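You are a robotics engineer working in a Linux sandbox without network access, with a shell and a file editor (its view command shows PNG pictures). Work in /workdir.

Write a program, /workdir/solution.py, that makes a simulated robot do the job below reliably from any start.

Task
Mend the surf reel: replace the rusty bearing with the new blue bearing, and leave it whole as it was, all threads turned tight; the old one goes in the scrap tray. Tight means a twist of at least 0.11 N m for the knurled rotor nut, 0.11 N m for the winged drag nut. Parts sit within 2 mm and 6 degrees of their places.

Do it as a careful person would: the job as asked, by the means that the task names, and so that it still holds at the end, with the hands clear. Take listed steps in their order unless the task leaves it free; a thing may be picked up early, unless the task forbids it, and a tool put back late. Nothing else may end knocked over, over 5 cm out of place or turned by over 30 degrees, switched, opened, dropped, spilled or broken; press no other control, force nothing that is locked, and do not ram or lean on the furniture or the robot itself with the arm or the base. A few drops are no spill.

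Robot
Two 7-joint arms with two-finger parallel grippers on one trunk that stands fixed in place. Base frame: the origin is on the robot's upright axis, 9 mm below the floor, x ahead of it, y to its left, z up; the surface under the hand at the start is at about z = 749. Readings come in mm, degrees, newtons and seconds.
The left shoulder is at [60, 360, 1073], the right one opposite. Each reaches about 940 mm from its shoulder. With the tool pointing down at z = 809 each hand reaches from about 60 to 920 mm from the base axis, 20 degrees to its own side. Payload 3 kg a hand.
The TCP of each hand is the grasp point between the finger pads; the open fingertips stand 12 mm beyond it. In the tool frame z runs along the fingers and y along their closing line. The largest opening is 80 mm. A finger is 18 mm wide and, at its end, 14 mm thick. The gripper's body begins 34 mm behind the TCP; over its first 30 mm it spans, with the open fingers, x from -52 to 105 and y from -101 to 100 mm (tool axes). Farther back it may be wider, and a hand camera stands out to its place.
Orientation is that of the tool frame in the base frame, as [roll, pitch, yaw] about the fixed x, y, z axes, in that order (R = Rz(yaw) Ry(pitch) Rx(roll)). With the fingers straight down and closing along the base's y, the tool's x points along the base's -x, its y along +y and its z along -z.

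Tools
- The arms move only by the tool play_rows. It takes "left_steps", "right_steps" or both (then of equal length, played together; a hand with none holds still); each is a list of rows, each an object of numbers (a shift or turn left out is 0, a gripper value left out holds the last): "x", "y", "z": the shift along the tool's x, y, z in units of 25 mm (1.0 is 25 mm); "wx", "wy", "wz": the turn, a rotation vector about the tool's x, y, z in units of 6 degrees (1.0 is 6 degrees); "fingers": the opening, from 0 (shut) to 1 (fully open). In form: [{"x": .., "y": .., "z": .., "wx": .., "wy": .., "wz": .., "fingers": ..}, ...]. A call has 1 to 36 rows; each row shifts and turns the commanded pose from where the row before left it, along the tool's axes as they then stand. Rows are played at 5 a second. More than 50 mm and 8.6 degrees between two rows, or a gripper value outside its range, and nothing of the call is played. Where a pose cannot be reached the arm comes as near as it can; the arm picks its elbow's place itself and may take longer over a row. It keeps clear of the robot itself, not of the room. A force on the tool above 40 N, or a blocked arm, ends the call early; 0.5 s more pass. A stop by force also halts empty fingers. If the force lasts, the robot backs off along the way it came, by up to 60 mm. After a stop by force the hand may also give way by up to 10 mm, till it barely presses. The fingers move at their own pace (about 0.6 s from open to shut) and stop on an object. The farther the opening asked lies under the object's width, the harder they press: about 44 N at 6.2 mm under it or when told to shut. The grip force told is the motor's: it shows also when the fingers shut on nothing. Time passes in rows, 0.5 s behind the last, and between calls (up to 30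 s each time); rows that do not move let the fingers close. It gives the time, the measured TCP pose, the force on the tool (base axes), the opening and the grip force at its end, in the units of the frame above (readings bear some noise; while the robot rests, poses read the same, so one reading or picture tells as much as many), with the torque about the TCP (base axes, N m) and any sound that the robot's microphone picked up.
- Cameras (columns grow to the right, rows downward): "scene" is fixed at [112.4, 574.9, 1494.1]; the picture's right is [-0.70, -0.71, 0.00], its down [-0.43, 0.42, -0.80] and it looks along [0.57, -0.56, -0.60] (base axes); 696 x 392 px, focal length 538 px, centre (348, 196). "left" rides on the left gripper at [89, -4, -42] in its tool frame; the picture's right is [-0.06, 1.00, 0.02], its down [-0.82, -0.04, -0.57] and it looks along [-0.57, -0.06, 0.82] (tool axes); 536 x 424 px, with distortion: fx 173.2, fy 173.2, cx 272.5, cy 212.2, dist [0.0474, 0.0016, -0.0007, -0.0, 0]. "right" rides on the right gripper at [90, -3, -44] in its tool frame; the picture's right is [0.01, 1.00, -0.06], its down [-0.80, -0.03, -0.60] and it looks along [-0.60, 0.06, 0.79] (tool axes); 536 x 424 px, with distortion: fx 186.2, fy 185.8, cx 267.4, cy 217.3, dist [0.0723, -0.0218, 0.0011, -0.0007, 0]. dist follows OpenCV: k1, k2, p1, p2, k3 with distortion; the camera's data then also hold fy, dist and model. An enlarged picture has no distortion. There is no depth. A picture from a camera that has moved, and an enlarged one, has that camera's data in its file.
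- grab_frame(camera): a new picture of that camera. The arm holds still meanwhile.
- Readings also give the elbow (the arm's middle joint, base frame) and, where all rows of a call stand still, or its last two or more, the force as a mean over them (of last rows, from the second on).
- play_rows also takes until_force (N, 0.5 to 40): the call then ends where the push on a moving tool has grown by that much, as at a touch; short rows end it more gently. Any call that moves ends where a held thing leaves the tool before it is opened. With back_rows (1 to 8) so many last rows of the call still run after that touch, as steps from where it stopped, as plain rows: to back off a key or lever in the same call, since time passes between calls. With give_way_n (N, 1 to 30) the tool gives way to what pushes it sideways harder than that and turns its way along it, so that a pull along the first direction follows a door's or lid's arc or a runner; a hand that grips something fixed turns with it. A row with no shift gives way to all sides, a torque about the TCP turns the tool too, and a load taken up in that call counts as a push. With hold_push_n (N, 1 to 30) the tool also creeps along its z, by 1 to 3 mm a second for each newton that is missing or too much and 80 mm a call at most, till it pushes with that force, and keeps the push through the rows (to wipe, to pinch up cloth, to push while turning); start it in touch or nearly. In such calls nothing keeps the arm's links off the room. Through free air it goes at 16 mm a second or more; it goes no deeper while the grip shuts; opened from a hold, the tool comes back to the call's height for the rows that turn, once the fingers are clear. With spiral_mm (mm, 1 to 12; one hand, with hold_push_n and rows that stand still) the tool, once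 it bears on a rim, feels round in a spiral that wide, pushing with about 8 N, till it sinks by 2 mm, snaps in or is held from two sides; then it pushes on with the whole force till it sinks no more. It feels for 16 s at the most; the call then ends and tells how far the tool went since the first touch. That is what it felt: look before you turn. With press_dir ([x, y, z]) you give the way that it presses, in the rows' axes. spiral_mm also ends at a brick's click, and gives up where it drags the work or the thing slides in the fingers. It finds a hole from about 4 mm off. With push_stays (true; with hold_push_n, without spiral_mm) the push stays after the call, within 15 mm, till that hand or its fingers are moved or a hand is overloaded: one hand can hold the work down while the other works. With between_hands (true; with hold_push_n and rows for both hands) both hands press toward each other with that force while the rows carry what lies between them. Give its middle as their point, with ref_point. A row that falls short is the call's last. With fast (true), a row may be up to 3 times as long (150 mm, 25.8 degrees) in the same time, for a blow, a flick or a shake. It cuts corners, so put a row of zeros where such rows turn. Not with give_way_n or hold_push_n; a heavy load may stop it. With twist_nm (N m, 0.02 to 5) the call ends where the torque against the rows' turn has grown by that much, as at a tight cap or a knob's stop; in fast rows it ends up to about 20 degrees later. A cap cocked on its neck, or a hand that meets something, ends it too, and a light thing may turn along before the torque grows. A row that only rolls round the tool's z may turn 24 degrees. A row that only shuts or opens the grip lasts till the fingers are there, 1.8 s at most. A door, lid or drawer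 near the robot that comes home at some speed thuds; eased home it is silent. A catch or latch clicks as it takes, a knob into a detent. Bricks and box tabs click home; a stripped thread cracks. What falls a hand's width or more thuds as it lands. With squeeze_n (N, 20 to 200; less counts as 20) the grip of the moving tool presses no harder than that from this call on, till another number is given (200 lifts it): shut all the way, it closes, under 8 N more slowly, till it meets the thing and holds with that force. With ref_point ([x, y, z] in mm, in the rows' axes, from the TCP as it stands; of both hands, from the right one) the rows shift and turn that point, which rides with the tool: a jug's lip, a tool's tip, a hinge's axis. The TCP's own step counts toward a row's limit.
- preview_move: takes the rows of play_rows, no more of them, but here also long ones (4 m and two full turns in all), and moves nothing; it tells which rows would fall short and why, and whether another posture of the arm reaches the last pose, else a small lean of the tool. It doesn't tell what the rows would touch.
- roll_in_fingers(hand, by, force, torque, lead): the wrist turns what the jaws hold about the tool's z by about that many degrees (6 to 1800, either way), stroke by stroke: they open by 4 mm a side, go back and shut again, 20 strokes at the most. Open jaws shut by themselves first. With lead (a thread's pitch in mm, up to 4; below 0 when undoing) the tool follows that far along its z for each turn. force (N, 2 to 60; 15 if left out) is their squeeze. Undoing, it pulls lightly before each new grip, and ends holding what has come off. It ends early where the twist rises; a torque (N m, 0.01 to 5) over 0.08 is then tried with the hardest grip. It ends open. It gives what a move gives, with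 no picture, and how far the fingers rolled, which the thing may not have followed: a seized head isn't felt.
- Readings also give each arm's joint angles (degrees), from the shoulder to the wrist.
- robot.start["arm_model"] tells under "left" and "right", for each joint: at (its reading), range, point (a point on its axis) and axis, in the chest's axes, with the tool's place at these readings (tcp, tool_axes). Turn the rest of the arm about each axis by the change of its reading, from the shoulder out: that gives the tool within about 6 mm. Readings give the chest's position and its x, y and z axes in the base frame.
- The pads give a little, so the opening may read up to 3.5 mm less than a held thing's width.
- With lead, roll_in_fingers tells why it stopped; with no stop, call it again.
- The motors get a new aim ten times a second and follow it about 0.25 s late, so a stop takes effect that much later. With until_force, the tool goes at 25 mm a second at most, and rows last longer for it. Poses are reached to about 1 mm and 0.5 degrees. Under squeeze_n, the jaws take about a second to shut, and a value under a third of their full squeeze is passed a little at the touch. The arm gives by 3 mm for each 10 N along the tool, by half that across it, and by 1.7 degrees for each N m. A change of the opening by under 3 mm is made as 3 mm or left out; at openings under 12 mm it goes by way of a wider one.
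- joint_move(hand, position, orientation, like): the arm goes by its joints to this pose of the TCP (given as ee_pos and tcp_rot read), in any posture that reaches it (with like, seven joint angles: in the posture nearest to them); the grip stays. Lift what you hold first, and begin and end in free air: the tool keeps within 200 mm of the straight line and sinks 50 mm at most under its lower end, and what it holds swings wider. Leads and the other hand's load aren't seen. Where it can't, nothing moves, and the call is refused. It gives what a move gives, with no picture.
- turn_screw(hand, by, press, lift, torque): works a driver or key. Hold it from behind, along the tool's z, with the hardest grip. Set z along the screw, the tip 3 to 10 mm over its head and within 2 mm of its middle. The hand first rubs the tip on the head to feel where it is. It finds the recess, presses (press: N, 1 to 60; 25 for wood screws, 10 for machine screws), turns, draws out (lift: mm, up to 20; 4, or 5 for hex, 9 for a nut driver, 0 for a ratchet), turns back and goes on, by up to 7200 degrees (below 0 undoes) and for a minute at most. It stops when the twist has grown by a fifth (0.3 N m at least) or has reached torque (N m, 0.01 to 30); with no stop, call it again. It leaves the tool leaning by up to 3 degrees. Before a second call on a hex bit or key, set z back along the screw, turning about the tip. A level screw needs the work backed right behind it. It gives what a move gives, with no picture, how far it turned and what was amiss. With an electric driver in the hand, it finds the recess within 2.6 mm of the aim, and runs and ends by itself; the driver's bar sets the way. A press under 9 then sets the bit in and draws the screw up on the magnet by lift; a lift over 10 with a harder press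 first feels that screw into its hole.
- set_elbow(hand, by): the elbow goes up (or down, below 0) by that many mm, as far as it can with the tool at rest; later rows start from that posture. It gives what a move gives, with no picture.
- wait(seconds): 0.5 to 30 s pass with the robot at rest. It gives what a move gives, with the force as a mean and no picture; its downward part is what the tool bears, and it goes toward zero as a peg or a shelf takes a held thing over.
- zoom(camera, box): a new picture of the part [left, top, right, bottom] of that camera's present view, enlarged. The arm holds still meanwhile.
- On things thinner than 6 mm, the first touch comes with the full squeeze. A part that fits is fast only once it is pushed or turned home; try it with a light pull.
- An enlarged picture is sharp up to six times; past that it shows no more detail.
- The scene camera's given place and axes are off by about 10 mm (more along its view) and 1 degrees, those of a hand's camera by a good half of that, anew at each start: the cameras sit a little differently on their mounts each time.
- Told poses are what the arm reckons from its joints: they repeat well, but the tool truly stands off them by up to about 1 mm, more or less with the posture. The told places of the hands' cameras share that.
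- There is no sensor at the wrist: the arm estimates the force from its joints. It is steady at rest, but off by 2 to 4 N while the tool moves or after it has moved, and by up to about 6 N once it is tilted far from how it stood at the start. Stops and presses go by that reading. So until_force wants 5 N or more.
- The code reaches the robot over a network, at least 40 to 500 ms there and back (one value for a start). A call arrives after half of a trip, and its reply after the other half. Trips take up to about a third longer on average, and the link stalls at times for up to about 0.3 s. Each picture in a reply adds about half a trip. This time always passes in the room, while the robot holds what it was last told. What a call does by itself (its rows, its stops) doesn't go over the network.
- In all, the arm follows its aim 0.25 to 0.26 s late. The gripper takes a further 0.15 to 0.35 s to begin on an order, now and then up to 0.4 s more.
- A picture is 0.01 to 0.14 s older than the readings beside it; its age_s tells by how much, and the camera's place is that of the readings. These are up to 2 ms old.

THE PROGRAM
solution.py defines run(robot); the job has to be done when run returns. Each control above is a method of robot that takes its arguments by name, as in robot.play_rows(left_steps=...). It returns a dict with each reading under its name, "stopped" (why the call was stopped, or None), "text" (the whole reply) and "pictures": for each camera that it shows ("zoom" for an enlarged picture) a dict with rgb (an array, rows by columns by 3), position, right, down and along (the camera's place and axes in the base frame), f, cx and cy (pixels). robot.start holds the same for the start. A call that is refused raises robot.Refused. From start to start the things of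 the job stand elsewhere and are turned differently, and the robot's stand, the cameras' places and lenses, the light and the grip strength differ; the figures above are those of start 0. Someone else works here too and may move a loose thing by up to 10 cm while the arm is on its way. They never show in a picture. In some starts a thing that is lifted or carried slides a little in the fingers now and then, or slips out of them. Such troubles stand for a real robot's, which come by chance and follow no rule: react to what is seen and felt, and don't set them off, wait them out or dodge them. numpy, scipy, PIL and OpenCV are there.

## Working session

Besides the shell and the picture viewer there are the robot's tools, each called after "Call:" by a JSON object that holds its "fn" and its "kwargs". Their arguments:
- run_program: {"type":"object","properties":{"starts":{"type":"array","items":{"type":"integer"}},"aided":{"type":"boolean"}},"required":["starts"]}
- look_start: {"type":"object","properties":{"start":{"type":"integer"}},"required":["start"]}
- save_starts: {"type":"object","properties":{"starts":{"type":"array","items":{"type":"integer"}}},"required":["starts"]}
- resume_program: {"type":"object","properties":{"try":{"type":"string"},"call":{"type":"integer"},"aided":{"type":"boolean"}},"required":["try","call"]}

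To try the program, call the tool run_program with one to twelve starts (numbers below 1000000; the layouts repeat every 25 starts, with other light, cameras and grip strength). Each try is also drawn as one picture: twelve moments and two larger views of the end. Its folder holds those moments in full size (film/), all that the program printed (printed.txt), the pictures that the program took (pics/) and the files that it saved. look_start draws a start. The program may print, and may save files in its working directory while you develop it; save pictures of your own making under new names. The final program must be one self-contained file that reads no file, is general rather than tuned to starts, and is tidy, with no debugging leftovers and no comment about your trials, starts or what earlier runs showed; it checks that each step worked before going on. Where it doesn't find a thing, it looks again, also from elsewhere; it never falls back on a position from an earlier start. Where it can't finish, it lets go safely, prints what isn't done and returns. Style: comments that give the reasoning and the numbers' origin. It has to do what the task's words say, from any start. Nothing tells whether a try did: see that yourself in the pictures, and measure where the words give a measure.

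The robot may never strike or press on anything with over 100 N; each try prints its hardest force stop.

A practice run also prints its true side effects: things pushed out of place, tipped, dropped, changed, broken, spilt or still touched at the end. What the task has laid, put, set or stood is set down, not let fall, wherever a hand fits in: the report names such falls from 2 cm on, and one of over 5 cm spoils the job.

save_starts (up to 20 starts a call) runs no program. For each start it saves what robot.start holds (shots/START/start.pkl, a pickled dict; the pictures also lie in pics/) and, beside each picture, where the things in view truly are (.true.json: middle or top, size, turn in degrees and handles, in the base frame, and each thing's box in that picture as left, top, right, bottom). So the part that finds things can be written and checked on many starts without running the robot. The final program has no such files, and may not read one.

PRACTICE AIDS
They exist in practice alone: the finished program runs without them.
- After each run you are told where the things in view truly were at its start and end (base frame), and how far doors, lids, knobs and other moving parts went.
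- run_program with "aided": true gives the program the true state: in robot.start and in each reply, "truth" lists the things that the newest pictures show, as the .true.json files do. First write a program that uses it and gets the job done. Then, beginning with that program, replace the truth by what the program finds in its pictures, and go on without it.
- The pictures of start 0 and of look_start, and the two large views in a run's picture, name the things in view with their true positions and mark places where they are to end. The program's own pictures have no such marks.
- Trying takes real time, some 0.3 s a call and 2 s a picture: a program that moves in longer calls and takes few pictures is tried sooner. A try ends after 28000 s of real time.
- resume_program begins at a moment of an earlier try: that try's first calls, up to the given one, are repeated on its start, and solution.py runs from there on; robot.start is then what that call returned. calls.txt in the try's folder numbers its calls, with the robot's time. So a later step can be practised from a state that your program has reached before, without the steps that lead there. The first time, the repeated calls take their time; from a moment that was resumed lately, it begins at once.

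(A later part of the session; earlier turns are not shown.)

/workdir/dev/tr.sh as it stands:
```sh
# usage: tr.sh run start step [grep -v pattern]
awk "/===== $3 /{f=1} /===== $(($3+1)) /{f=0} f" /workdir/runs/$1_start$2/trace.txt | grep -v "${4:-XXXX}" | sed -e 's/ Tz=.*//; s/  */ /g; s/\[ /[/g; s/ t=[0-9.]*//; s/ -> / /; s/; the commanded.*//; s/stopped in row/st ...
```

Call:
{"fn": "run_program", "kwargs": {"starts": [232,234,161,250,251,252,253,254,255,256,258,260], "aided": true}}

```text
start 232: the program ran to its end; ended at 2052 s after 1072 calls; force stops 0; side effects: none; picture: runs/083_start232/film.png
truly, at the start (base frame, mm): blue bearing middle [614.0, -114.0, 745.0], turned 43.0 degrees; surf reel rotor middle [793.0, -79.0, 851.0], turned -85.0 degrees; surf reel spool middle [785.0, -80.0, 872.0], turned -85.0 degrees; winged drag nut middle [785.0, -80.0, 908.0], turned -112.0 degrees; scrap tray top [705.0, 85.0, 743.0], turned -166.0 degrees; scrap tray middle [705.0, 85.0, 750.0], turned -166.0 degrees
truly, at the end (base frame, mm): blue bearing middle [785.0, -80.0, 833.0], turned 83.0 degrees; surf reel rotor middle [793.0, -79.0, 851.0], turned -85.0 degrees; surf reel spool middle [785.0, -80.0, 872.0], turned -58.0 degrees; winged drag nut middle [785.0, -80.0, 906.0], turned 165.0 degrees; rusty bearing middle [704.0, 84.0, 749.0], turned -91.0 degrees; scrap tray top [705.0, 85.0, 743.0], turned -166.0 degrees
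axis [784.3 -79.4 739.7] slack 2.02 5.0 right
wrench .[-84] .[-83] .[-82] .[-81] yaw 150 [ 26.  48.   2.  86. -83.  45. -60.]
wrench *1[82] *6[83] *1[83] *15[82] *13[83] *0[83] .[82] .[82] .[82] yaw 134 [ 12.  59.  30.  74. -90.  74. -59.]
The reel is mended.
0:32 1:18 2:143 3:34 4:21 5:35 6:35 7:469 8:51 9:39 10:91 11:71 12:80 13:50 14:55 15:440 16:32 17:40 18:46 19:44 20:186 21:23 22:11

start 234: the program ran to its end; ended at 2151 s after 1043 calls; force stops 0; side effects: none; picture: runs/083_start234/film.png
truly, at the start (base frame, mm): blue bearing middle [695.0, 79.0, 745.0], turned 93.0 degrees; surf reel rotor middle [771.0, -83.0, 851.0], turned -90.0 degrees; surf reel spool middle [762.0, -83.0, 872.0], turned -90.0 degrees; winged drag nut middle [762.0, -83.0, 907.0], turned 22.0 degrees; scrap tray top [767.0, -237.0, 743.0], turned -123.0 degrees; red pawl middle [705.0, 236.0, 743.0], turned 81.0 degrees; red pawl middle [714.0, 284.0, 743.0], turned 3.0 degrees; pawl spring middle [815.0, 155.0, 743.0], turned -169.0 degrees; wooden grip middle [691.0, 356.0, 752.0], turned -104.0 degrees; bronze click wheel middle [791.0, 289.0, 743.0], turned -54.0 degrees
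truly, at the end (base frame, mm): blue bearing middle [763.0, -83.0, 833.0], turned 124.0 degrees; surf reel rotor middle [771.0, -83.0, 851.0], turned -89.0 degrees; surf reel spool middle [762.0, -83.0, 872.0], turned -62.0 degrees; winged drag nut middle [762.0, -83.0, 906.0], turned -15.0 degrees; rusty bearing middle [766.0, -236.0, 749.0], turned -53.0 degrees; scrap tray top [767.0, -237.0, 743.0], turned -123.0 degrees
axis [762.1 -83.5 740.7] slack 1.48 0.5 right
!! 356.1 07 nut stopped in row 9 (right hand): the held thing left
wrench .[-84] .[-68] .[-50] .[-31] yaw 152 [ 15.  46.  16.  92. -94.  50. -57.]
wrench *1[109] *8[109] *1[109] *1[109] .[109] *6[109] .[109] .[109] .[109] yaw 134 [  7.  57.  36.  81. -94.  76. -56.]
The reel is mended.
0:34 1:31 2:138 3:34 4:23 5:33 6:33 7:439 8:54 9:39 10:93 11:83 12:85 13:55 14:135 15:444 16:36 17:44 18:49 19:46 20:181 21:25 22:11

start 161: the program ran to its end; ended at 2009 s after 1012 calls; force stops 0; side effects: none; picture: runs/083_start161/film.png
truly, at the start (base frame, mm): blue bearing middle [661.0, 402.0, 752.0], turned -20.0 degrees; surf reel rotor middle [794.0, 155.0, 859.0], turned -86.0 degrees; surf reel spool middle [786.0, 154.0, 879.0], turned -86.0 degrees; winged drag nut middle [786.0, 154.0, 915.0], turned 108.0 degrees; scrap tray top [582.0, 244.0, 751.0], turned 108.0 degrees; scrap tray middle [582.0, 244.0, 758.0], turned 108.0 degrees
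truly, at the end (base frame, mm): surf reel rotor middle [794.0, 155.0, 859.0], turned -86.0 degrees; surf reel spool middle [786.0, 154.0, 879.0], turned -73.0 degrees; winged drag nut middle [786.0, 154.0, 913.0], turned 164.0 degrees; rusty bearing middle [582.0, 244.0, 756.0], turned -36.0 degrees; scrap tray top [582.0, 244.0, 751.0], turned 108.0 degrees
axis [785.9 154.1 748.4] slack 1.36 4.0 left
!! 353.2 07 nut stopped in row 9 (left hand): the held thing left 
wrench .[-82] .[-82] .[-77] .[-77] yaw -128 [ 10.  52.  23.  81. -83.  70. -57.]
wrench *5[80] .[79] .[79] *9[79] .[79] *9[79] .[79] .[79] .[79] yaw -147 [  4.  46.  23.  93. -96.  53. -58.]
The reel is mended.
0:36 1:30 2:137 3:35 4:23 5:33 6:32 7:427 8:54 9:38 10:81 11:77 12:78 13:54 14:63 15:436 16:32 17:39 18:47 19:46 20:175 21:22 22:10

start 250: the program ran to its end; ended at 1903 s after 1012 calls; force stops 0; side effects: none; picture: runs/083_start250/film.png
truly, at the start (base frame, mm): blue bearing middle [453.0, 65.0, 754.0], turned -21.0 degrees; surf reel rotor middle [607.0, 84.0, 861.0], turned -89.0 degrees; surf reel spool middle [599.0, 84.0, 881.0], turned -89.0 degrees; winged drag nut middle [599.0, 84.0, 915.0], turned -89.0 degrees; scrap tray top [666.0, -88.0, 753.0], turned -97.0 degrees; scrap tray middle [666.0, -88.0, 760.0], turned -97.0 degrees; gear cover middle [655.0, -363.0, 768.0], turned -112.0 degrees; surf reel leaflet middle [905.0, 20.0, 881.0], turned -78.0 degrees
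truly, at the end (base frame, mm): surf reel rotor middle [607.0, 84.0, 861.0], turned -89.0 degrees; surf reel spool middle [599.0, 85.0, 881.0], turned -152.0 degrees; winged drag nut middle [599.0, 84.0, 915.0], turned -179.0 degrees; rusty bearing middle [664.0, -89.0, 758.0], turned -95.0 degrees; scrap tray top [666.0, -88.0, 753.0], turned -97.0 degrees; twin grip handle middle [429.0, -634.0, 764.0], turned -101.0 degrees; brass drive gear middle [428.0, -517.0, 754.0], turned -64.0 degrees; pinion gear middle [480.0, -505.0, 756.0], turned -137.0 degrees; wooden grip middle [515.0, 518.0, 761.0], turned -71.0 degrees
axis [598.7  84.4 749.3] slack 0.00 1.0 left
!! 355.7 07 nut stopped in row 8 (left hand): the held thing left 
wrench .[-89] .[-88] .[-88] .[-88] yaw -140 [ 38.  28.   1. 117. -76.  56. -42.]
wrench *1[59] .[59] *2[59] *18[59] *9[61] *6[61] .[61] .[61] .[61] yaw -158 [   6.   28.   31.  124. -102.   56.  -42.]
The reel is mended.
0:30 1:18 2:165 3:33 4:23 5:30 6:31 7:394 8:47 9:39 10:79 11:72 12:73 13:44 14:67 15:401 16:28 17:36 18:42 19:51 20:167 21:18 22:10

start 251: the program ran to its end; ended at 1629 s after 734 calls; force stops 0; side effects: none; picture: runs/083_start251/film.png
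truly, at the start (base frame, mm): blue bearing middle [498.0, 1.0, 746.0], turned 30.0 degrees; surf reel rotor middle [630.0, 60.0, 852.0], turned -93.0 degrees; surf reel spool middle [621.0, 61.0, 873.0], turned -93.0 degrees; winged drag nut middle [621.0, 61.0, 907.0], turned 178.0 degrees; scrap tray top [599.0, -73.0, 744.0], turned -78.0 degrees; gear cover middle [644.0, -410.0, 759.0], turned -160.0 degrees; scrap tray middle [599.0, -73.0, 751.0], turned -78.0 degrees; gear bridge middle [485.0, -416.0, 777.0], turned -69.0 degrees; surf reel leaflet middle [874.0, -41.0, 873.0], turned -85.0 degrees
truly, at the end (base frame, mm): blue bearing middle [621.0, 60.0, 834.0], turned 28.0 degrees; bearing retainer middle [621.0, 61.0, 836.0], turned -93.0 degrees; surf reel rotor middle [630.0, 60.0, 852.0], turned -93.0 degrees; clicker gear middle [501.0, -60.0, 743.0], turned -4.0 degrees; red spool shim middle [462.0, 51.0, 743.0], turned 0.0 degrees; surf reel spool middle [491.0, 200.0, 765.0], turned -90.0 degrees; knurled rotor nut middle [621.0, 61.0, 853.0], turned -71.0 degrees; winged drag nut middle [515.0, 107.0, 750.0], turned -173.0 degrees; rusty bearing middle [599.0, -75.0, 750.0], turned -81.0 degrees; scrap tray top [599.0, -73.0, 744.0], turned -78.0 degrees; brass drive gear middle [398.0, -544.0, 745.0], turned -80.0 degrees; twin grip handle middle [463.0, -639.0, 755.0], turned -54.0 degrees; pinion gear middle [479.0, -545.0, 748.0], turned -120.0 degrees
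axis [621.6  60.7 740.3] slack 0.64 -3.0 left
!! 405.4 07 nut stopped in row 9 (left hand): the held thing left 
wrench .[-92] .[-91] .[-90] .[-90] yaw -140 [ 45.  33.  -6. 111. -72.  54. -45.]
!! 804.2 07 nut stopped in row 17 (left hand): the held thing left
Couldn't refit and tighten the rotor nut: the rotor nut can't be gripped.
Not done: refit and tighten the rotor nut; turn the rotor back; refit the clicker gear; refit the shim; refit the spool; refit and tighten the drag nut; check the reel; check the scrap tray.
0:34 1:20 2:195 3:33 4:22 5:37 6:34 7:441 8:54 9:40 10:88 11:80 12:80 13:47 14:61

start 252: the program ran to its end; ended at 2116 s after 946 calls; force stops 0; side effects: none; picture: runs/083_start252/film.png
truly, at the start (base frame, mm): blue bearing middle [625.0, -136.0, 742.0], turned 97.0 degrees; surf reel rotor middle [755.0, -117.0, 849.0], turned -91.0 degrees; surf reel spool middle [746.0, -117.0, 869.0], turned -91.0 degrees; winged drag nut middle [746.0, -117.0, 904.0], turned 61.0 degrees; scrap tray top [743.0, -273.0, 741.0], turned -87.0 degrees
truly, at the end (base frame, mm): blue bearing middle [746.0, -117.0, 831.0], turned 72.0 degrees; surf reel rotor middle [755.0, -117.0, 849.0], turned -92.0 degrees; clicker gear middle [566.0, -147.0, 740.0], turned -180.0 degrees; red spool shim middle [607.0, -76.0, 739.0], turned -180.0 degrees; surf reel spool middle [607.0, -296.0, 761.0], turned -90.0 degrees; knurled rotor nut middle [746.0, -117.0, 856.0], turned 39.0 degrees; winged drag nut middle [626.0, -206.0, 746.0], turned 0.0 degrees; rusty bearing middle [742.0, -274.0, 746.0], turned -57.0 degrees; scrap tray top [743.0, -273.0, 741.0], turned -87.0 degrees
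axis [ 746.5 -116.5  737.5] slack 0.28 -1.5 right
wrench .[-86] .[-71] .[-53] .[-34] yaw 148 [  -0.   47.   33.   98. -102.   61.  -54.]
!! 805.2 07 nut stopped in row 33 (right hand): the held thing lef
!! 1118.9 12 bearing stopped in row 18 (right hand): the held thing lef
!! 1581.6 14 rotor stopped in row 15 (right hand): the held thing lef
Couldn't refit and tighten the rotor nut: the rotor can't be turned.
Not done: refit and tighten the rotor nut; turn the rotor back; refit the clicker gear; refit the shim; refit the spool; refit and tighten the drag nut; check the reel; check the scrap tray.
0:36 1:22 2:172 3:35 4:23 5:34 6:34 7:466 8:56 9:41 10:86 11:82 12:394 13:57 14:326

start 253: the program ran to its end; ended at 2322 s after 1060 calls; force stops 0; side effects: none; picture: runs/083_start253/film.png
truly, at the start (base frame, mm): blue bearing middle [540.0, 142.0, 739.0], turned 134.0 degrees; surf reel rotor middle [661.0, 46.0, 845.0], turned -95.0 degrees; surf reel spool middle [652.0, 47.0, 866.0], turned -95.0 degrees; winged drag nut middle [652.0, 47.0, 901.0], turned -116.0 degrees; scrap tray top [618.0, -129.0, 737.0], turned -114.0 degrees; scrap tray middle [618.0, -129.0, 744.0], turned -114.0 degrees; pawl spring middle [709.0, 295.0, 737.0], turned 162.0 degrees; red pawl middle [627.0, 371.0, 737.0], turned -20.0 degrees; gear cover middle [657.0, -419.0, 752.0], turned -130.0 degrees; red pawl middle [691.0, 356.0, 737.0], turned -2.0 degrees; gear bridge middle [460.0, -396.0, 770.0], turned -56.0 degrees; bronze click wheel middle [617.0, 416.0, 737.0], turned -115.0 degrees; fly reel spool middle [810.0, 315.0, 753.0], turned -117.0 degrees
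truly, at the end (base frame, mm): surf reel rotor middle [661.0, 46.0, 845.0], turned -95.0 degrees; surf reel spool middle [652.0, 47.0, 866.0], turned -100.0 degrees; winged drag nut middle [652.0, 47.0, 900.0], turned 179.0 degrees; rusty bearing middle [617.0, -129.0, 743.0], turned 100.0 degrees; scrap tray top [618.0, -129.0, 737.0], turned -114.0 degrees
axis [652.5  46.9 734. ] slack 0.83 -5.0 left
!! 415.7 07 nut stopped in row 10 (left hand): the held thing left
wrench .[-86] .[-68] .[-51] .[-33] yaw -140 [ 36.  38.   3. 102. -74.  58. -48.]
!! 1270.2 13 retainer stopped (left hand): the held thing left the tool;
wrench .[161] *7[161] *1[163] *6[161] *5[161] *3[162] .[161] .[161] .[161] yaw -158 [   7.   39.   32.  111. -104.   58.  -47.]
The reel is mended.
0:36 1:23 2:177 3:39 4:24 5:36 6:46 7:477 8:54 9:51 10:94 11:81 12:91 13:133 14:55 15:477 16:36 17:74 18:43 19:44 20:185 21:24 22:14

start 254: the program ran to its end; ended at 1970 s after 1028 calls; force stops 0; side effects: none; picture: runs/083_start254/film.png
truly, at the start (base frame, mm): blue bearing middle [756.0, 271.0, 737.0], turned 171.0 degrees; surf reel rotor middle [778.0, 163.0, 844.0], turned -83.0 degrees; surf reel spool middle [770.0, 162.0, 864.0], turned -83.0 degrees; winged drag nut middle [770.0, 162.0, 898.0], turned -83.0 degrees; scrap tray top [699.0, -6.0, 736.0], turned -68.0 degrees; gear bridge middle [674.0, -318.0, 769.0], turned -17.0 degrees; scrap tray middle [699.0, -6.0, 743.0], turned -68.0 degrees
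truly, at the end (base frame, mm): surf reel rotor middle [778.0, 163.0, 844.0], turned -83.0 degrees; surf reel spool middle [770.0, 162.0, 864.0], turned -100.0 degrees; winged drag nut middle [770.0, 162.0, 898.0], turned 164.0 degrees; rusty bearing middle [698.0, -7.0, 741.0], turned -83.0 degrees; scrap tray top [699.0, -6.0, 736.0], turned -68.0 degrees
axis [770.2 162.2 732.4] slack 0.00 7.0 left
!! 360.5 07 nut stopped in row 10 (left hand): the held thing left
wrench .[-72] .[-54] .[-37] .[-19] yaw -127 [ 11.  51.  21.  85. -83.  69. -54.]
!! 1504.0 15 nut stopped in row 10 (left hand): the held thing left
wrench *1[154] *0[154] *0[154] *0[154] *0[154] *1[155] .[154] .[154] .[154] yaw -150 [  8.  43.  16.  97. -99.  47. -54.]
The reel is mended.
0:31 1:20 2:170 3:32 4:20 5:31 6:31 7:403 8:47 9:37 10:82 11:68 12:77 13:49 14:55 15:443 16:31 17:36 18:45 19:47 20:179 21:20 22:9

start 255: the program ran to its end; ended at 2166 s after 1025 calls; force stops 1, the hardest at 40 N; side effects: none; picture: runs/083_start255/film.png
truly, at the start (base frame, mm): blue bearing middle [551.0, 162.0, 747.0], turned 173.0 degrees; surf reel rotor middle [583.0, 43.0, 853.0], turned -89.0 degrees; surf reel spool middle [575.0, 43.0, 874.0], turned -89.0 degrees; winged drag nut middle [575.0, 43.0, 909.0], turned -164.0 degrees; scrap tray top [549.0, -163.0, 745.0], turned -105.0 degrees; scrap tray middle [549.0, -163.0, 752.0], turned -105.0 degrees; surf reel leaflet middle [847.0, 6.0, 874.0], turned -87.0 degrees; pawl spring middle [640.0, 362.0, 745.0], turned -171.0 degrees; red pawl middle [503.0, 299.0, 745.0], turned 25.0 degrees; fly reel spool middle [735.0, 386.0, 761.0], turned -116.0 degrees; gear cover middle [642.0, -440.0, 760.0], turned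 -139.0 degrees
truly, at the end (base frame, mm): surf reel rotor middle [583.0, 43.0, 853.0], turned -89.0 degrees; surf reel spool middle [575.0, 43.0, 874.0], turned -90.0 degrees; winged drag nut middle [575.0, 43.0, 908.0], turned 161.0 degrees; rusty bearing middle [549.0, -162.0, 751.0], turned -38.0 degrees; scrap tray top [549.0, -163.0, 745.0], turned -105.0 degrees; brass drive gear middle [471.0, -566.0, 746.0], turned -98.0 degrees; twin grip handle middle [434.0, -716.0, 756.0], turned -80.0 degrees
axis [575.   43.3 741.9] slack 1.74 1.0 left
wrench .[-84] .[-66] .[-49] .[-31] yaw -142 [ 32.  30.  14. 116. -79.  62. -41.]
!! 1155.0 12 bearing stopped in row 1 (left hand): the force on the too
wrench *9[163] *1[163] *0[163] *4[163] *16[163] *1[163] .[163] .[163] .[163] yaw -162 [  15.   27.   26.  124. -102.   54.  -40.]
The reel is mended.
0:36 1:35 2:139 3:37 4:29 5:37 6:36 7:458 8:51 9:40 10:85 11:87 12:87 13:61 14:56 15:452 16:38 17:98 18:43 19:46 20:171 21:24 22:12

start 256: the program ran to its end; ended at 1898 s after 1013 calls; force stops 0; side effects: none; picture: runs/083_start256/film.png
truly, at the start (base frame, mm): blue bearing middle [640.0, 92.0, 745.0], turned 73.0 degrees; surf reel rotor middle [538.0, 3.0, 852.0], turned -92.0 degrees; surf reel spool middle [530.0, 4.0, 872.0], turned -92.0 degrees; winged drag nut middle [530.0, 4.0, 907.0], turned 86.0 degrees; scrap tray top [476.0, -134.0, 743.0], turned -118.0 degrees; pawl spring middle [555.0, 265.0, 744.0], turned -150.0 degrees; red pawl middle [487.0, 296.0, 744.0], turned -14.0 degrees; pawl spring middle [555.0, 370.0, 744.0], turned 169.0 degrees; scrap tray middle [476.0, -134.0, 751.0], turned -118.0 degrees; red pawl middle [479.0, 392.0, 744.0], turned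 -27.0 degrees
truly, at the end (base frame, mm): surf reel rotor middle [538.0, 4.0, 852.0], turned -92.0 degrees; surf reel spool middle [530.0, 3.0, 872.0], turned -109.0 degrees; winged drag nut middle [530.0, 4.0, 906.0], turned 165.0 degrees; rusty bearing middle [475.0, -134.0, 749.0], turned -84.0 degrees; scrap tray top [476.0, -134.0, 743.0], turned -118.0 degrees; brass drive gear middle [388.0, -600.0, 745.0], turned -76.0 degrees; pinion gear middle [452.0, -561.0, 747.0], turned -76.0 degrees; twin grip handle middle [348.0, -705.0, 755.0], turned -48.0 degrees; red sealed bearing middle [483.0, -592.0, 745.0], turned -122.0 degrees; gear bridge middle [403.0, -472.0, 777.0], turned -96.0 degrees
axis [529.4   3.8 739.5] slack 1.59 -1.5 left
wrench .[-75] .[-58] .[-41] .[-25] yaw -149 [ 41.  28.   9. 119. -79.  60. -39.]
wrench .[139] *0[139] .[139] .[139] *4[139] .[139] .[139] .[139] .[139] yaw -168 [  -3.   36.   52.  128. -110.   67.  -42.]
The reel is mended.
0:30 1:20 2:142 3:32 4:20 5:31 6:31 7:396 8:48 9:39 10:84 11:67 12:76 13:50 14:56 15:413 16:30 17:45 18:40 19:48 20:163 21:19 22:9

start 258: the program ran to its end; ended at 2025 s after 1026 calls; force stops 1, the hardest at 40 N; side effects: none; picture: runs/083_start258/film.png
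truly, at the start (base frame, mm): blue bearing middle [670.0, 123.0, 746.0], turned -48.0 degrees; surf reel rotor middle [640.0, 13.0, 852.0], turned -89.0 degrees; surf reel spool middle [632.0, 13.0, 873.0], turned -89.0 degrees; winged drag nut middle [632.0, 13.0, 907.0], turned -89.0 degrees; scrap tray top [581.0, -152.0, 744.0], turned -83.0 degrees; scrap tray middle [581.0, -152.0, 751.0], turned -83.0 degrees; surf reel leaflet middle [872.0, -125.0, 873.0], turned -88.0 degrees; red pawl middle [575.0, 341.0, 744.0], turned 19.0 degrees; red pawl middle [536.0, 300.0, 744.0], turned 27.0 degrees; pawl spring middle [663.0, 261.0, 744.0], turned 144.0 degrees
truly, at the end (base frame, mm): surf reel rotor middle [640.0, 13.0, 852.0], turned -89.0 degrees; surf reel spool middle [632.0, 12.0, 873.0], turned -92.0 degrees; winged drag nut middle [632.0, 13.0, 907.0], turned 166.0 degrees; rusty bearing middle [580.0, -153.0, 750.0], turned 130.0 degrees; scrap tray top [581.0, -152.0, 744.0], turned -83.0 degrees; brass drive gear middle [457.0, -572.0, 745.0], turned -122.0 degrees
axis [631.9  12.9 741. ] slack 0.00 1.0 left
!! 405.0 07 nut stopped in row 7 (left hand): the held thing left 
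wrench .[-87] .[-70] .[-53] .[-35] yaw -144 [  3.  50.  49. 103. -99.  82. -47.]
!! 1125.1 12 bearing stopped in row 3 (left hand): the force on the too
wrench *1[130] *7[130] .[130] *4[130] *4[130] .[130] .[130] .[130] .[130] yaw -162 [  16.   36.   26.  112. -102.   54.  -47.]
The reel is mended.
0:34 1:44 2:166 3:32 4:25 5:38 6:34 7:429 8:54 9:38 10:86 11:73 12:73 13:60 14:53 15:416 16:31 17:36 18:45 19:47 20:174 21:20 22:10

start 260: the program ran to its end; ended at 1694 s after 812 calls; force stops 0; side effects: none; picture: runs/083_start260/film.png
truly, at the start (base frame, mm): blue bearing middle [420.0, 100.0, 739.0], turned 65.0 degrees; surf reel rotor middle [550.0, 55.0, 846.0], turned -93.0 degrees; surf reel spool middle [542.0, 55.0, 866.0], turned -93.0 degrees; winged drag nut middle [542.0, 55.0, 901.0], turned -9.0 degrees; scrap tray top [491.0, -93.0, 738.0], turned -81.0 degrees; pawl spring middle [639.0, 375.0, 738.0], turned 165.0 degrees; fly reel spool middle [732.0, 368.0, 754.0], turned -158.0 degrees; red pawl middle [535.0, 322.0, 738.0], turned 68.0 degrees; scrap tray middle [491.0, -93.0, 745.0], turned -81.0 degrees
truly, at the end (base frame, mm): surf reel rotor middle [550.0, 55.0, 846.0], turned -93.0 degrees; clicker gear middle [362.0, 106.0, 737.0], turned 0.0 degrees; red spool shim middle [422.0, 35.0, 736.0], turned 0.0 degrees; surf reel spool middle [412.0, 256.0, 758.0], turned -90.0 degrees; winged drag nut middle [423.0, 165.0, 743.0], turned -180.0 degrees; rusty bearing middle [491.0, -93.0, 743.0], turned 78.0 degrees; scrap tray top [491.0, -93.0, 738.0], turned -81.0 degrees; twin grip handle middle [351.0, -605.0, 749.0], turned -140.0 degrees; pinion gear middle [448.0, -582.0, 741.0], turned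 -99.0 degrees
axis [542.   54.9 734.1] slack 1.26 -3.5 left
!! 358.2 07 nut stopped in row 8 (left hand): the held thing left 
wrench .[-91] .[-72] .[-55] .[-37] yaw -146 [ 32.  27.  14. 123. -83.  60. -37.]
!! 828.4 09 retainer stopped in row 17 (left hand): the held thing left
!! 1073.5 12 bearing stopped in row 8 (left hand): the held thing left 
!! 1303.1 15 nut stopped in row 11 (left hand): the held thing left
Couldn't refit and tighten the rotor nut: the rotor nut wasn't found.
Not done: refit and tighten the rotor nut; turn the rotor back; refit the clicker gear; refit the shim; refit the spool; refit and tighten the drag nut; check the reel; check the scrap tray.
0:32 1:19 2:156 3:33 4:25 5:34 6:32 7:422 8:49 9:42 10:81 11:73 12:170 13:49 14:54
```

```bash
cd /workdir; for s in 232 161 250 251 234 252 253 254 255 256 258 260; do echo $s $(awk "/===== 7 /{f=1} /===== 8 /{f=0} f" runs/083_start$s/trace.txt | grep "l=-55" | grep "^ *\(grip\|move -\)" | tail -8 | sed 's/^ *\(.\).* w=\([0-9.]*\) g=\([0-9]*\).*Tz=\([-0-9.]*\).*/\1:\2,\3,\4/'); done; sh dev/tr.sh 083 251 15 "settle\|TRUTH.*None \[" | sed -n '1,400p' > /tmp/t; wc -l /tmp/t; grep -n -A14 "fetch" /tmp/t | cut -c1-130| head -16; echo ...; tail -22 /tmp/t
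```

```text
232 m:25.2,0,0.19 m:25.2,0,0.14 m:25.2,0,0.15 m:25.2,0,0.21 g:19.2,34,0.34 g:19.2,34,0.28 g:19.2,34,0.18 g:19.2,34,0.06
161 g:19.3,33,-0.16 m:18.9,33,-0.35 g:19.3,33,-0.15 m:18.9,32,-0.41 g:19.3,33,0.1 m:18.9,33,-0.15 g:19.5,33,-0.12 m:19.1,33,-0.2
250 g:19.6,31,0.12 m:19.0,31,-0.07 g:19.4,31,0.12 m:19.2,30,-0.03 g:19.6,31,0.14 m:19.2,31,0.13 g:19.4,31,0.15 m:19.2,31,-0.08
251 g:19.2,35,0.31 m:18.9,35,-0.06 g:19.2,34,0.32 m:18.9,35,0.2 g:19.2,35,0.14 m:18.9,35,0.24 g:19.2,35,0.25 m:18.9,35,0.18
234 g:18.9,30,0.02 g:19.1,30,-0.04 g:19.3,30,-0.1 g:19.1,30,0.0
252 g:19.2,30,0.1 g:19.5,30,0.11 g:19.5,30,0.05 g:19.0,30,-0.01
253 g:19.2,38,0.02 m:19.2,38,-0.13 g:19.2,38,0.01 m:19.2,38,0.0 g:18.9,38,-0.17 m:18.9,38,0.11 g:19.2,38,0.0 m:19.2,38,-0.2
254 g:19.2,44,0.06 m:19.0,43,-0.07 g:19.2,44,0.02 m:19.2,44,0.05 g:19.0,44,0.11 m:19.0,44,0.17 g:19.2,44,0.15 m:19.2,44,0.04
255 g:19.6,26,-0.04 m:19.4,26,-0.19 g:19.4,26,-0.05 m:19.4,26,-0.03 g:19.1,26,-0.06 m:19.1,26,-0.13 g:19.6,26,-0.01 m:19.6,26,0.0
256 g:19.5,31,-0.08 m:19.5,32,-0.03 g:19.0,31,-0.07 m:19.0,31,-0.22 g:19.3,31,-0.05 m:19.3,31,-0.07 g:19.3,31,-0.06 m:19.3,30,0.1
258 g:19.4,28,0.19 m:19.4,28,0.24 g:19.5,28,0.47 m:19.4,27,0.28 g:19.0,28,0.45 m:19.0,28,0.21 g:19.5,28,0.29 m:19.5,28,0.28
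260 g:19.4,32,-0.09 m:19.2,32,-0.15 g:19.2,32,-0.04 m:19.2,32,-0.11 g:19.0,32,-0.15 m:19.0,31,-0.1 g:19.2,32,-0.03 m:19.2,32,-0.24
98 /tmp/t
22: fetch rotor nut None #602 l at=[-154.9 52.4 12. ] y=0 l=0 w=19.2 F=[-1.3 -0.1 -0.1]
23- move -48.0 0.0 True #604 l at=[-0.2 0. 169.4] y=-48 l=0 w=19.2 F=[-1.3 0.7 -0.9]
24- feel True #604 l at=[-0.2 0. 169.4] y=-48 l=0 w=19.2 F=[-1.3 0.7 -0.9]
25- travel -48.0 0.0 True #604 l at=[-0.2 0. 169.4] y=-48 l=0 w=19.2 F=[-1.3 0.7 -0.9]
26- move -48.0 0.0 True #605 l at=[-0.3 0.1 159.6] y=-48 l=0 w=19.2 F=[-0.4 -0.6 0.1]
27- feel True #605 l at=[-0.3 0.1 159.6] y=-48 l=0 w=19.2 F=[-0.4 -0.6 0.1]
28- move -48.0 0.0 True #606 l at=[0.2 -0.1 111.8] y=-48 l=0 w=19.2 F=[0.8 0.5 0.4]
29- feel True #606 l at=[0.2 -0.1 111.8] y=-48 l=0 w=19.2 F=[0.8 0.5 0.4]
30- roll -90 -0.6 True #607 l at=[-0.1 -0.2 111.4] y=-138 l=0 w=19.2 F=[3.2 -2.3 -1. ]
31- travel -180 True #609 l at=[-0.3 1.1 268.3] y=-180 l=0 w=27.3 F=[-0.9 0.4 -0.9]
32- TRUTH None knurled rotor nut [-154.1 53. 6.8] [-0.1 0. 118.8] -161.0 0
33- roll 180 True #612 l at=[-0.6 0.6 268.4] y=0 l=0 w=27.3 F=[-0.5 1.1 -1.6]
34- move -93.0 25 True #617 l at=[-0.6 0.3 145.5] y=-93 l=25 w=24.1 F=[-0.2 0. 0. ]
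35- feel True #617 l at=[-0.6 0.3 145.5] y=-93 l=25 w=24.1 F=[-0.2 0. 0. ]
36- travel -93.0 25 25 True #617 l at=[-0.6 0.3 145.5] y=-93 l=25 w=24.1 F=[-0.2 0. 0. ]
...
 move -137.0 25 True #694 l at=[-0.3 -0.1 115.1] y=-137 l=25 w=19.2 F=[-3.5 -0.8 0.4]
 grip 19.1 True #697 l at=[-0. -0.1 115.5] y=-49 l=25 w=19.2 F=[-0.7 0.3 0.5]
 move -137.0 25 True #698 l at=[-0.4 -0.4 115.1] y=-137 l=25 w=19.2 F=[-3. -2.2 -0.9]
 grip 19.1 True #701 l at=[-0.1 -0.3 115.6] y=-49 l=25 w=19.2 F=[-1.7 -0.5 -1. ]
 move -137.0 25 True #702 l at=[-0.4 -0.5 115.1] y=-137 l=25 w=19.2 F=[-1.3 -2.2 -0.9]
 grip 19.1 True #705 l at=[-0.2 -0.4 116. ] y=-49 l=25 w=19.2 F=[-2.3 -1.2 0.4]
 move -137.0 25 True #706 l at=[-0.4 -0.6 115.5] y=-137 l=25 w=19.2 F=[-3. -3. 0.7]
 grip 19.1 True #709 l at=[-0.3 -0.1 116.3] y=-49 l=25 w=19.2 F=[-0.8 -0.6 -1.2]
 move -137.0 25 True #710 l at=[-0. -0.3 115.5] y=-137 l=25 w=19.2 F=[-1.8 -2.8 -0.4]
 grip 19.1 True #713 l at=[-0. -0.2 116.2] y=-49 l=25 w=19.2 F=[-0.8 -1.3 -0.8]
 move -137.0 25 True #714 l at=[0.8 0.4 115.7] y=-137 l=25 w=19.2 F=[1.1 1.2 -0.6]
 grip 19.1 True #717 l at=[0. -0.6 115.9] y=-49 l=25 w=19.2 F=[-3.1 -1.3 -0.2]
 move -137.0 25 True #718 l at=[4.2 3.9 120.8] y=-137 l=25 w=5.2 F=[4.9 6. 11.5]
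 grip 19.1 True #721 l at=[-0.1 0.1 116.1] y=-49 l=25 w=19.2 F=[-1.4 -0.5 -1.5]
 move -137.0 25 True #722 l at=[4. 3.4 121.4] y=-137 l=25 w=5.6 F=[1.2 6.3 10.9]
 grip 19.1 True #725 l at=[-0.3 -0. 115.9] y=-49 l=25 w=19.2 F=[-1.2 -1.5 -0.6]
 move -137.0 25 True #726 l at=[3.8 3.2 121.2] y=-137 l=25 w=5.6 F=[3.5 5.9 11.9]
 grip 19.1 True #729 l at=[-0.3 -0.1 115.7] y=-49 l=25 w=19.2 F=[-2.5 -0.8 -0.7]
 move -137.0 25 True #730 l at=[3.2 2.9 121.2] y=-137 l=25 w=5.6 F=[3. 5.7 11.5]
 move -137.0 25 True #733 l at=[-0.1 0.2 229.3] y=-137 l=25 w=32.5 F=[-0.8 0.7 -0.1]
 feel True #733 l at=[-0.1 0.2 229.3] y=-137 l=25 w=32.5 F=[-0.8 0.7 -0.1]
 move 0.0 0.0 True #734 l at=[-242. 519.2 438.4] y=0 l=0 w=32.5 F=[-0.2 -1.3 -0.1]
```

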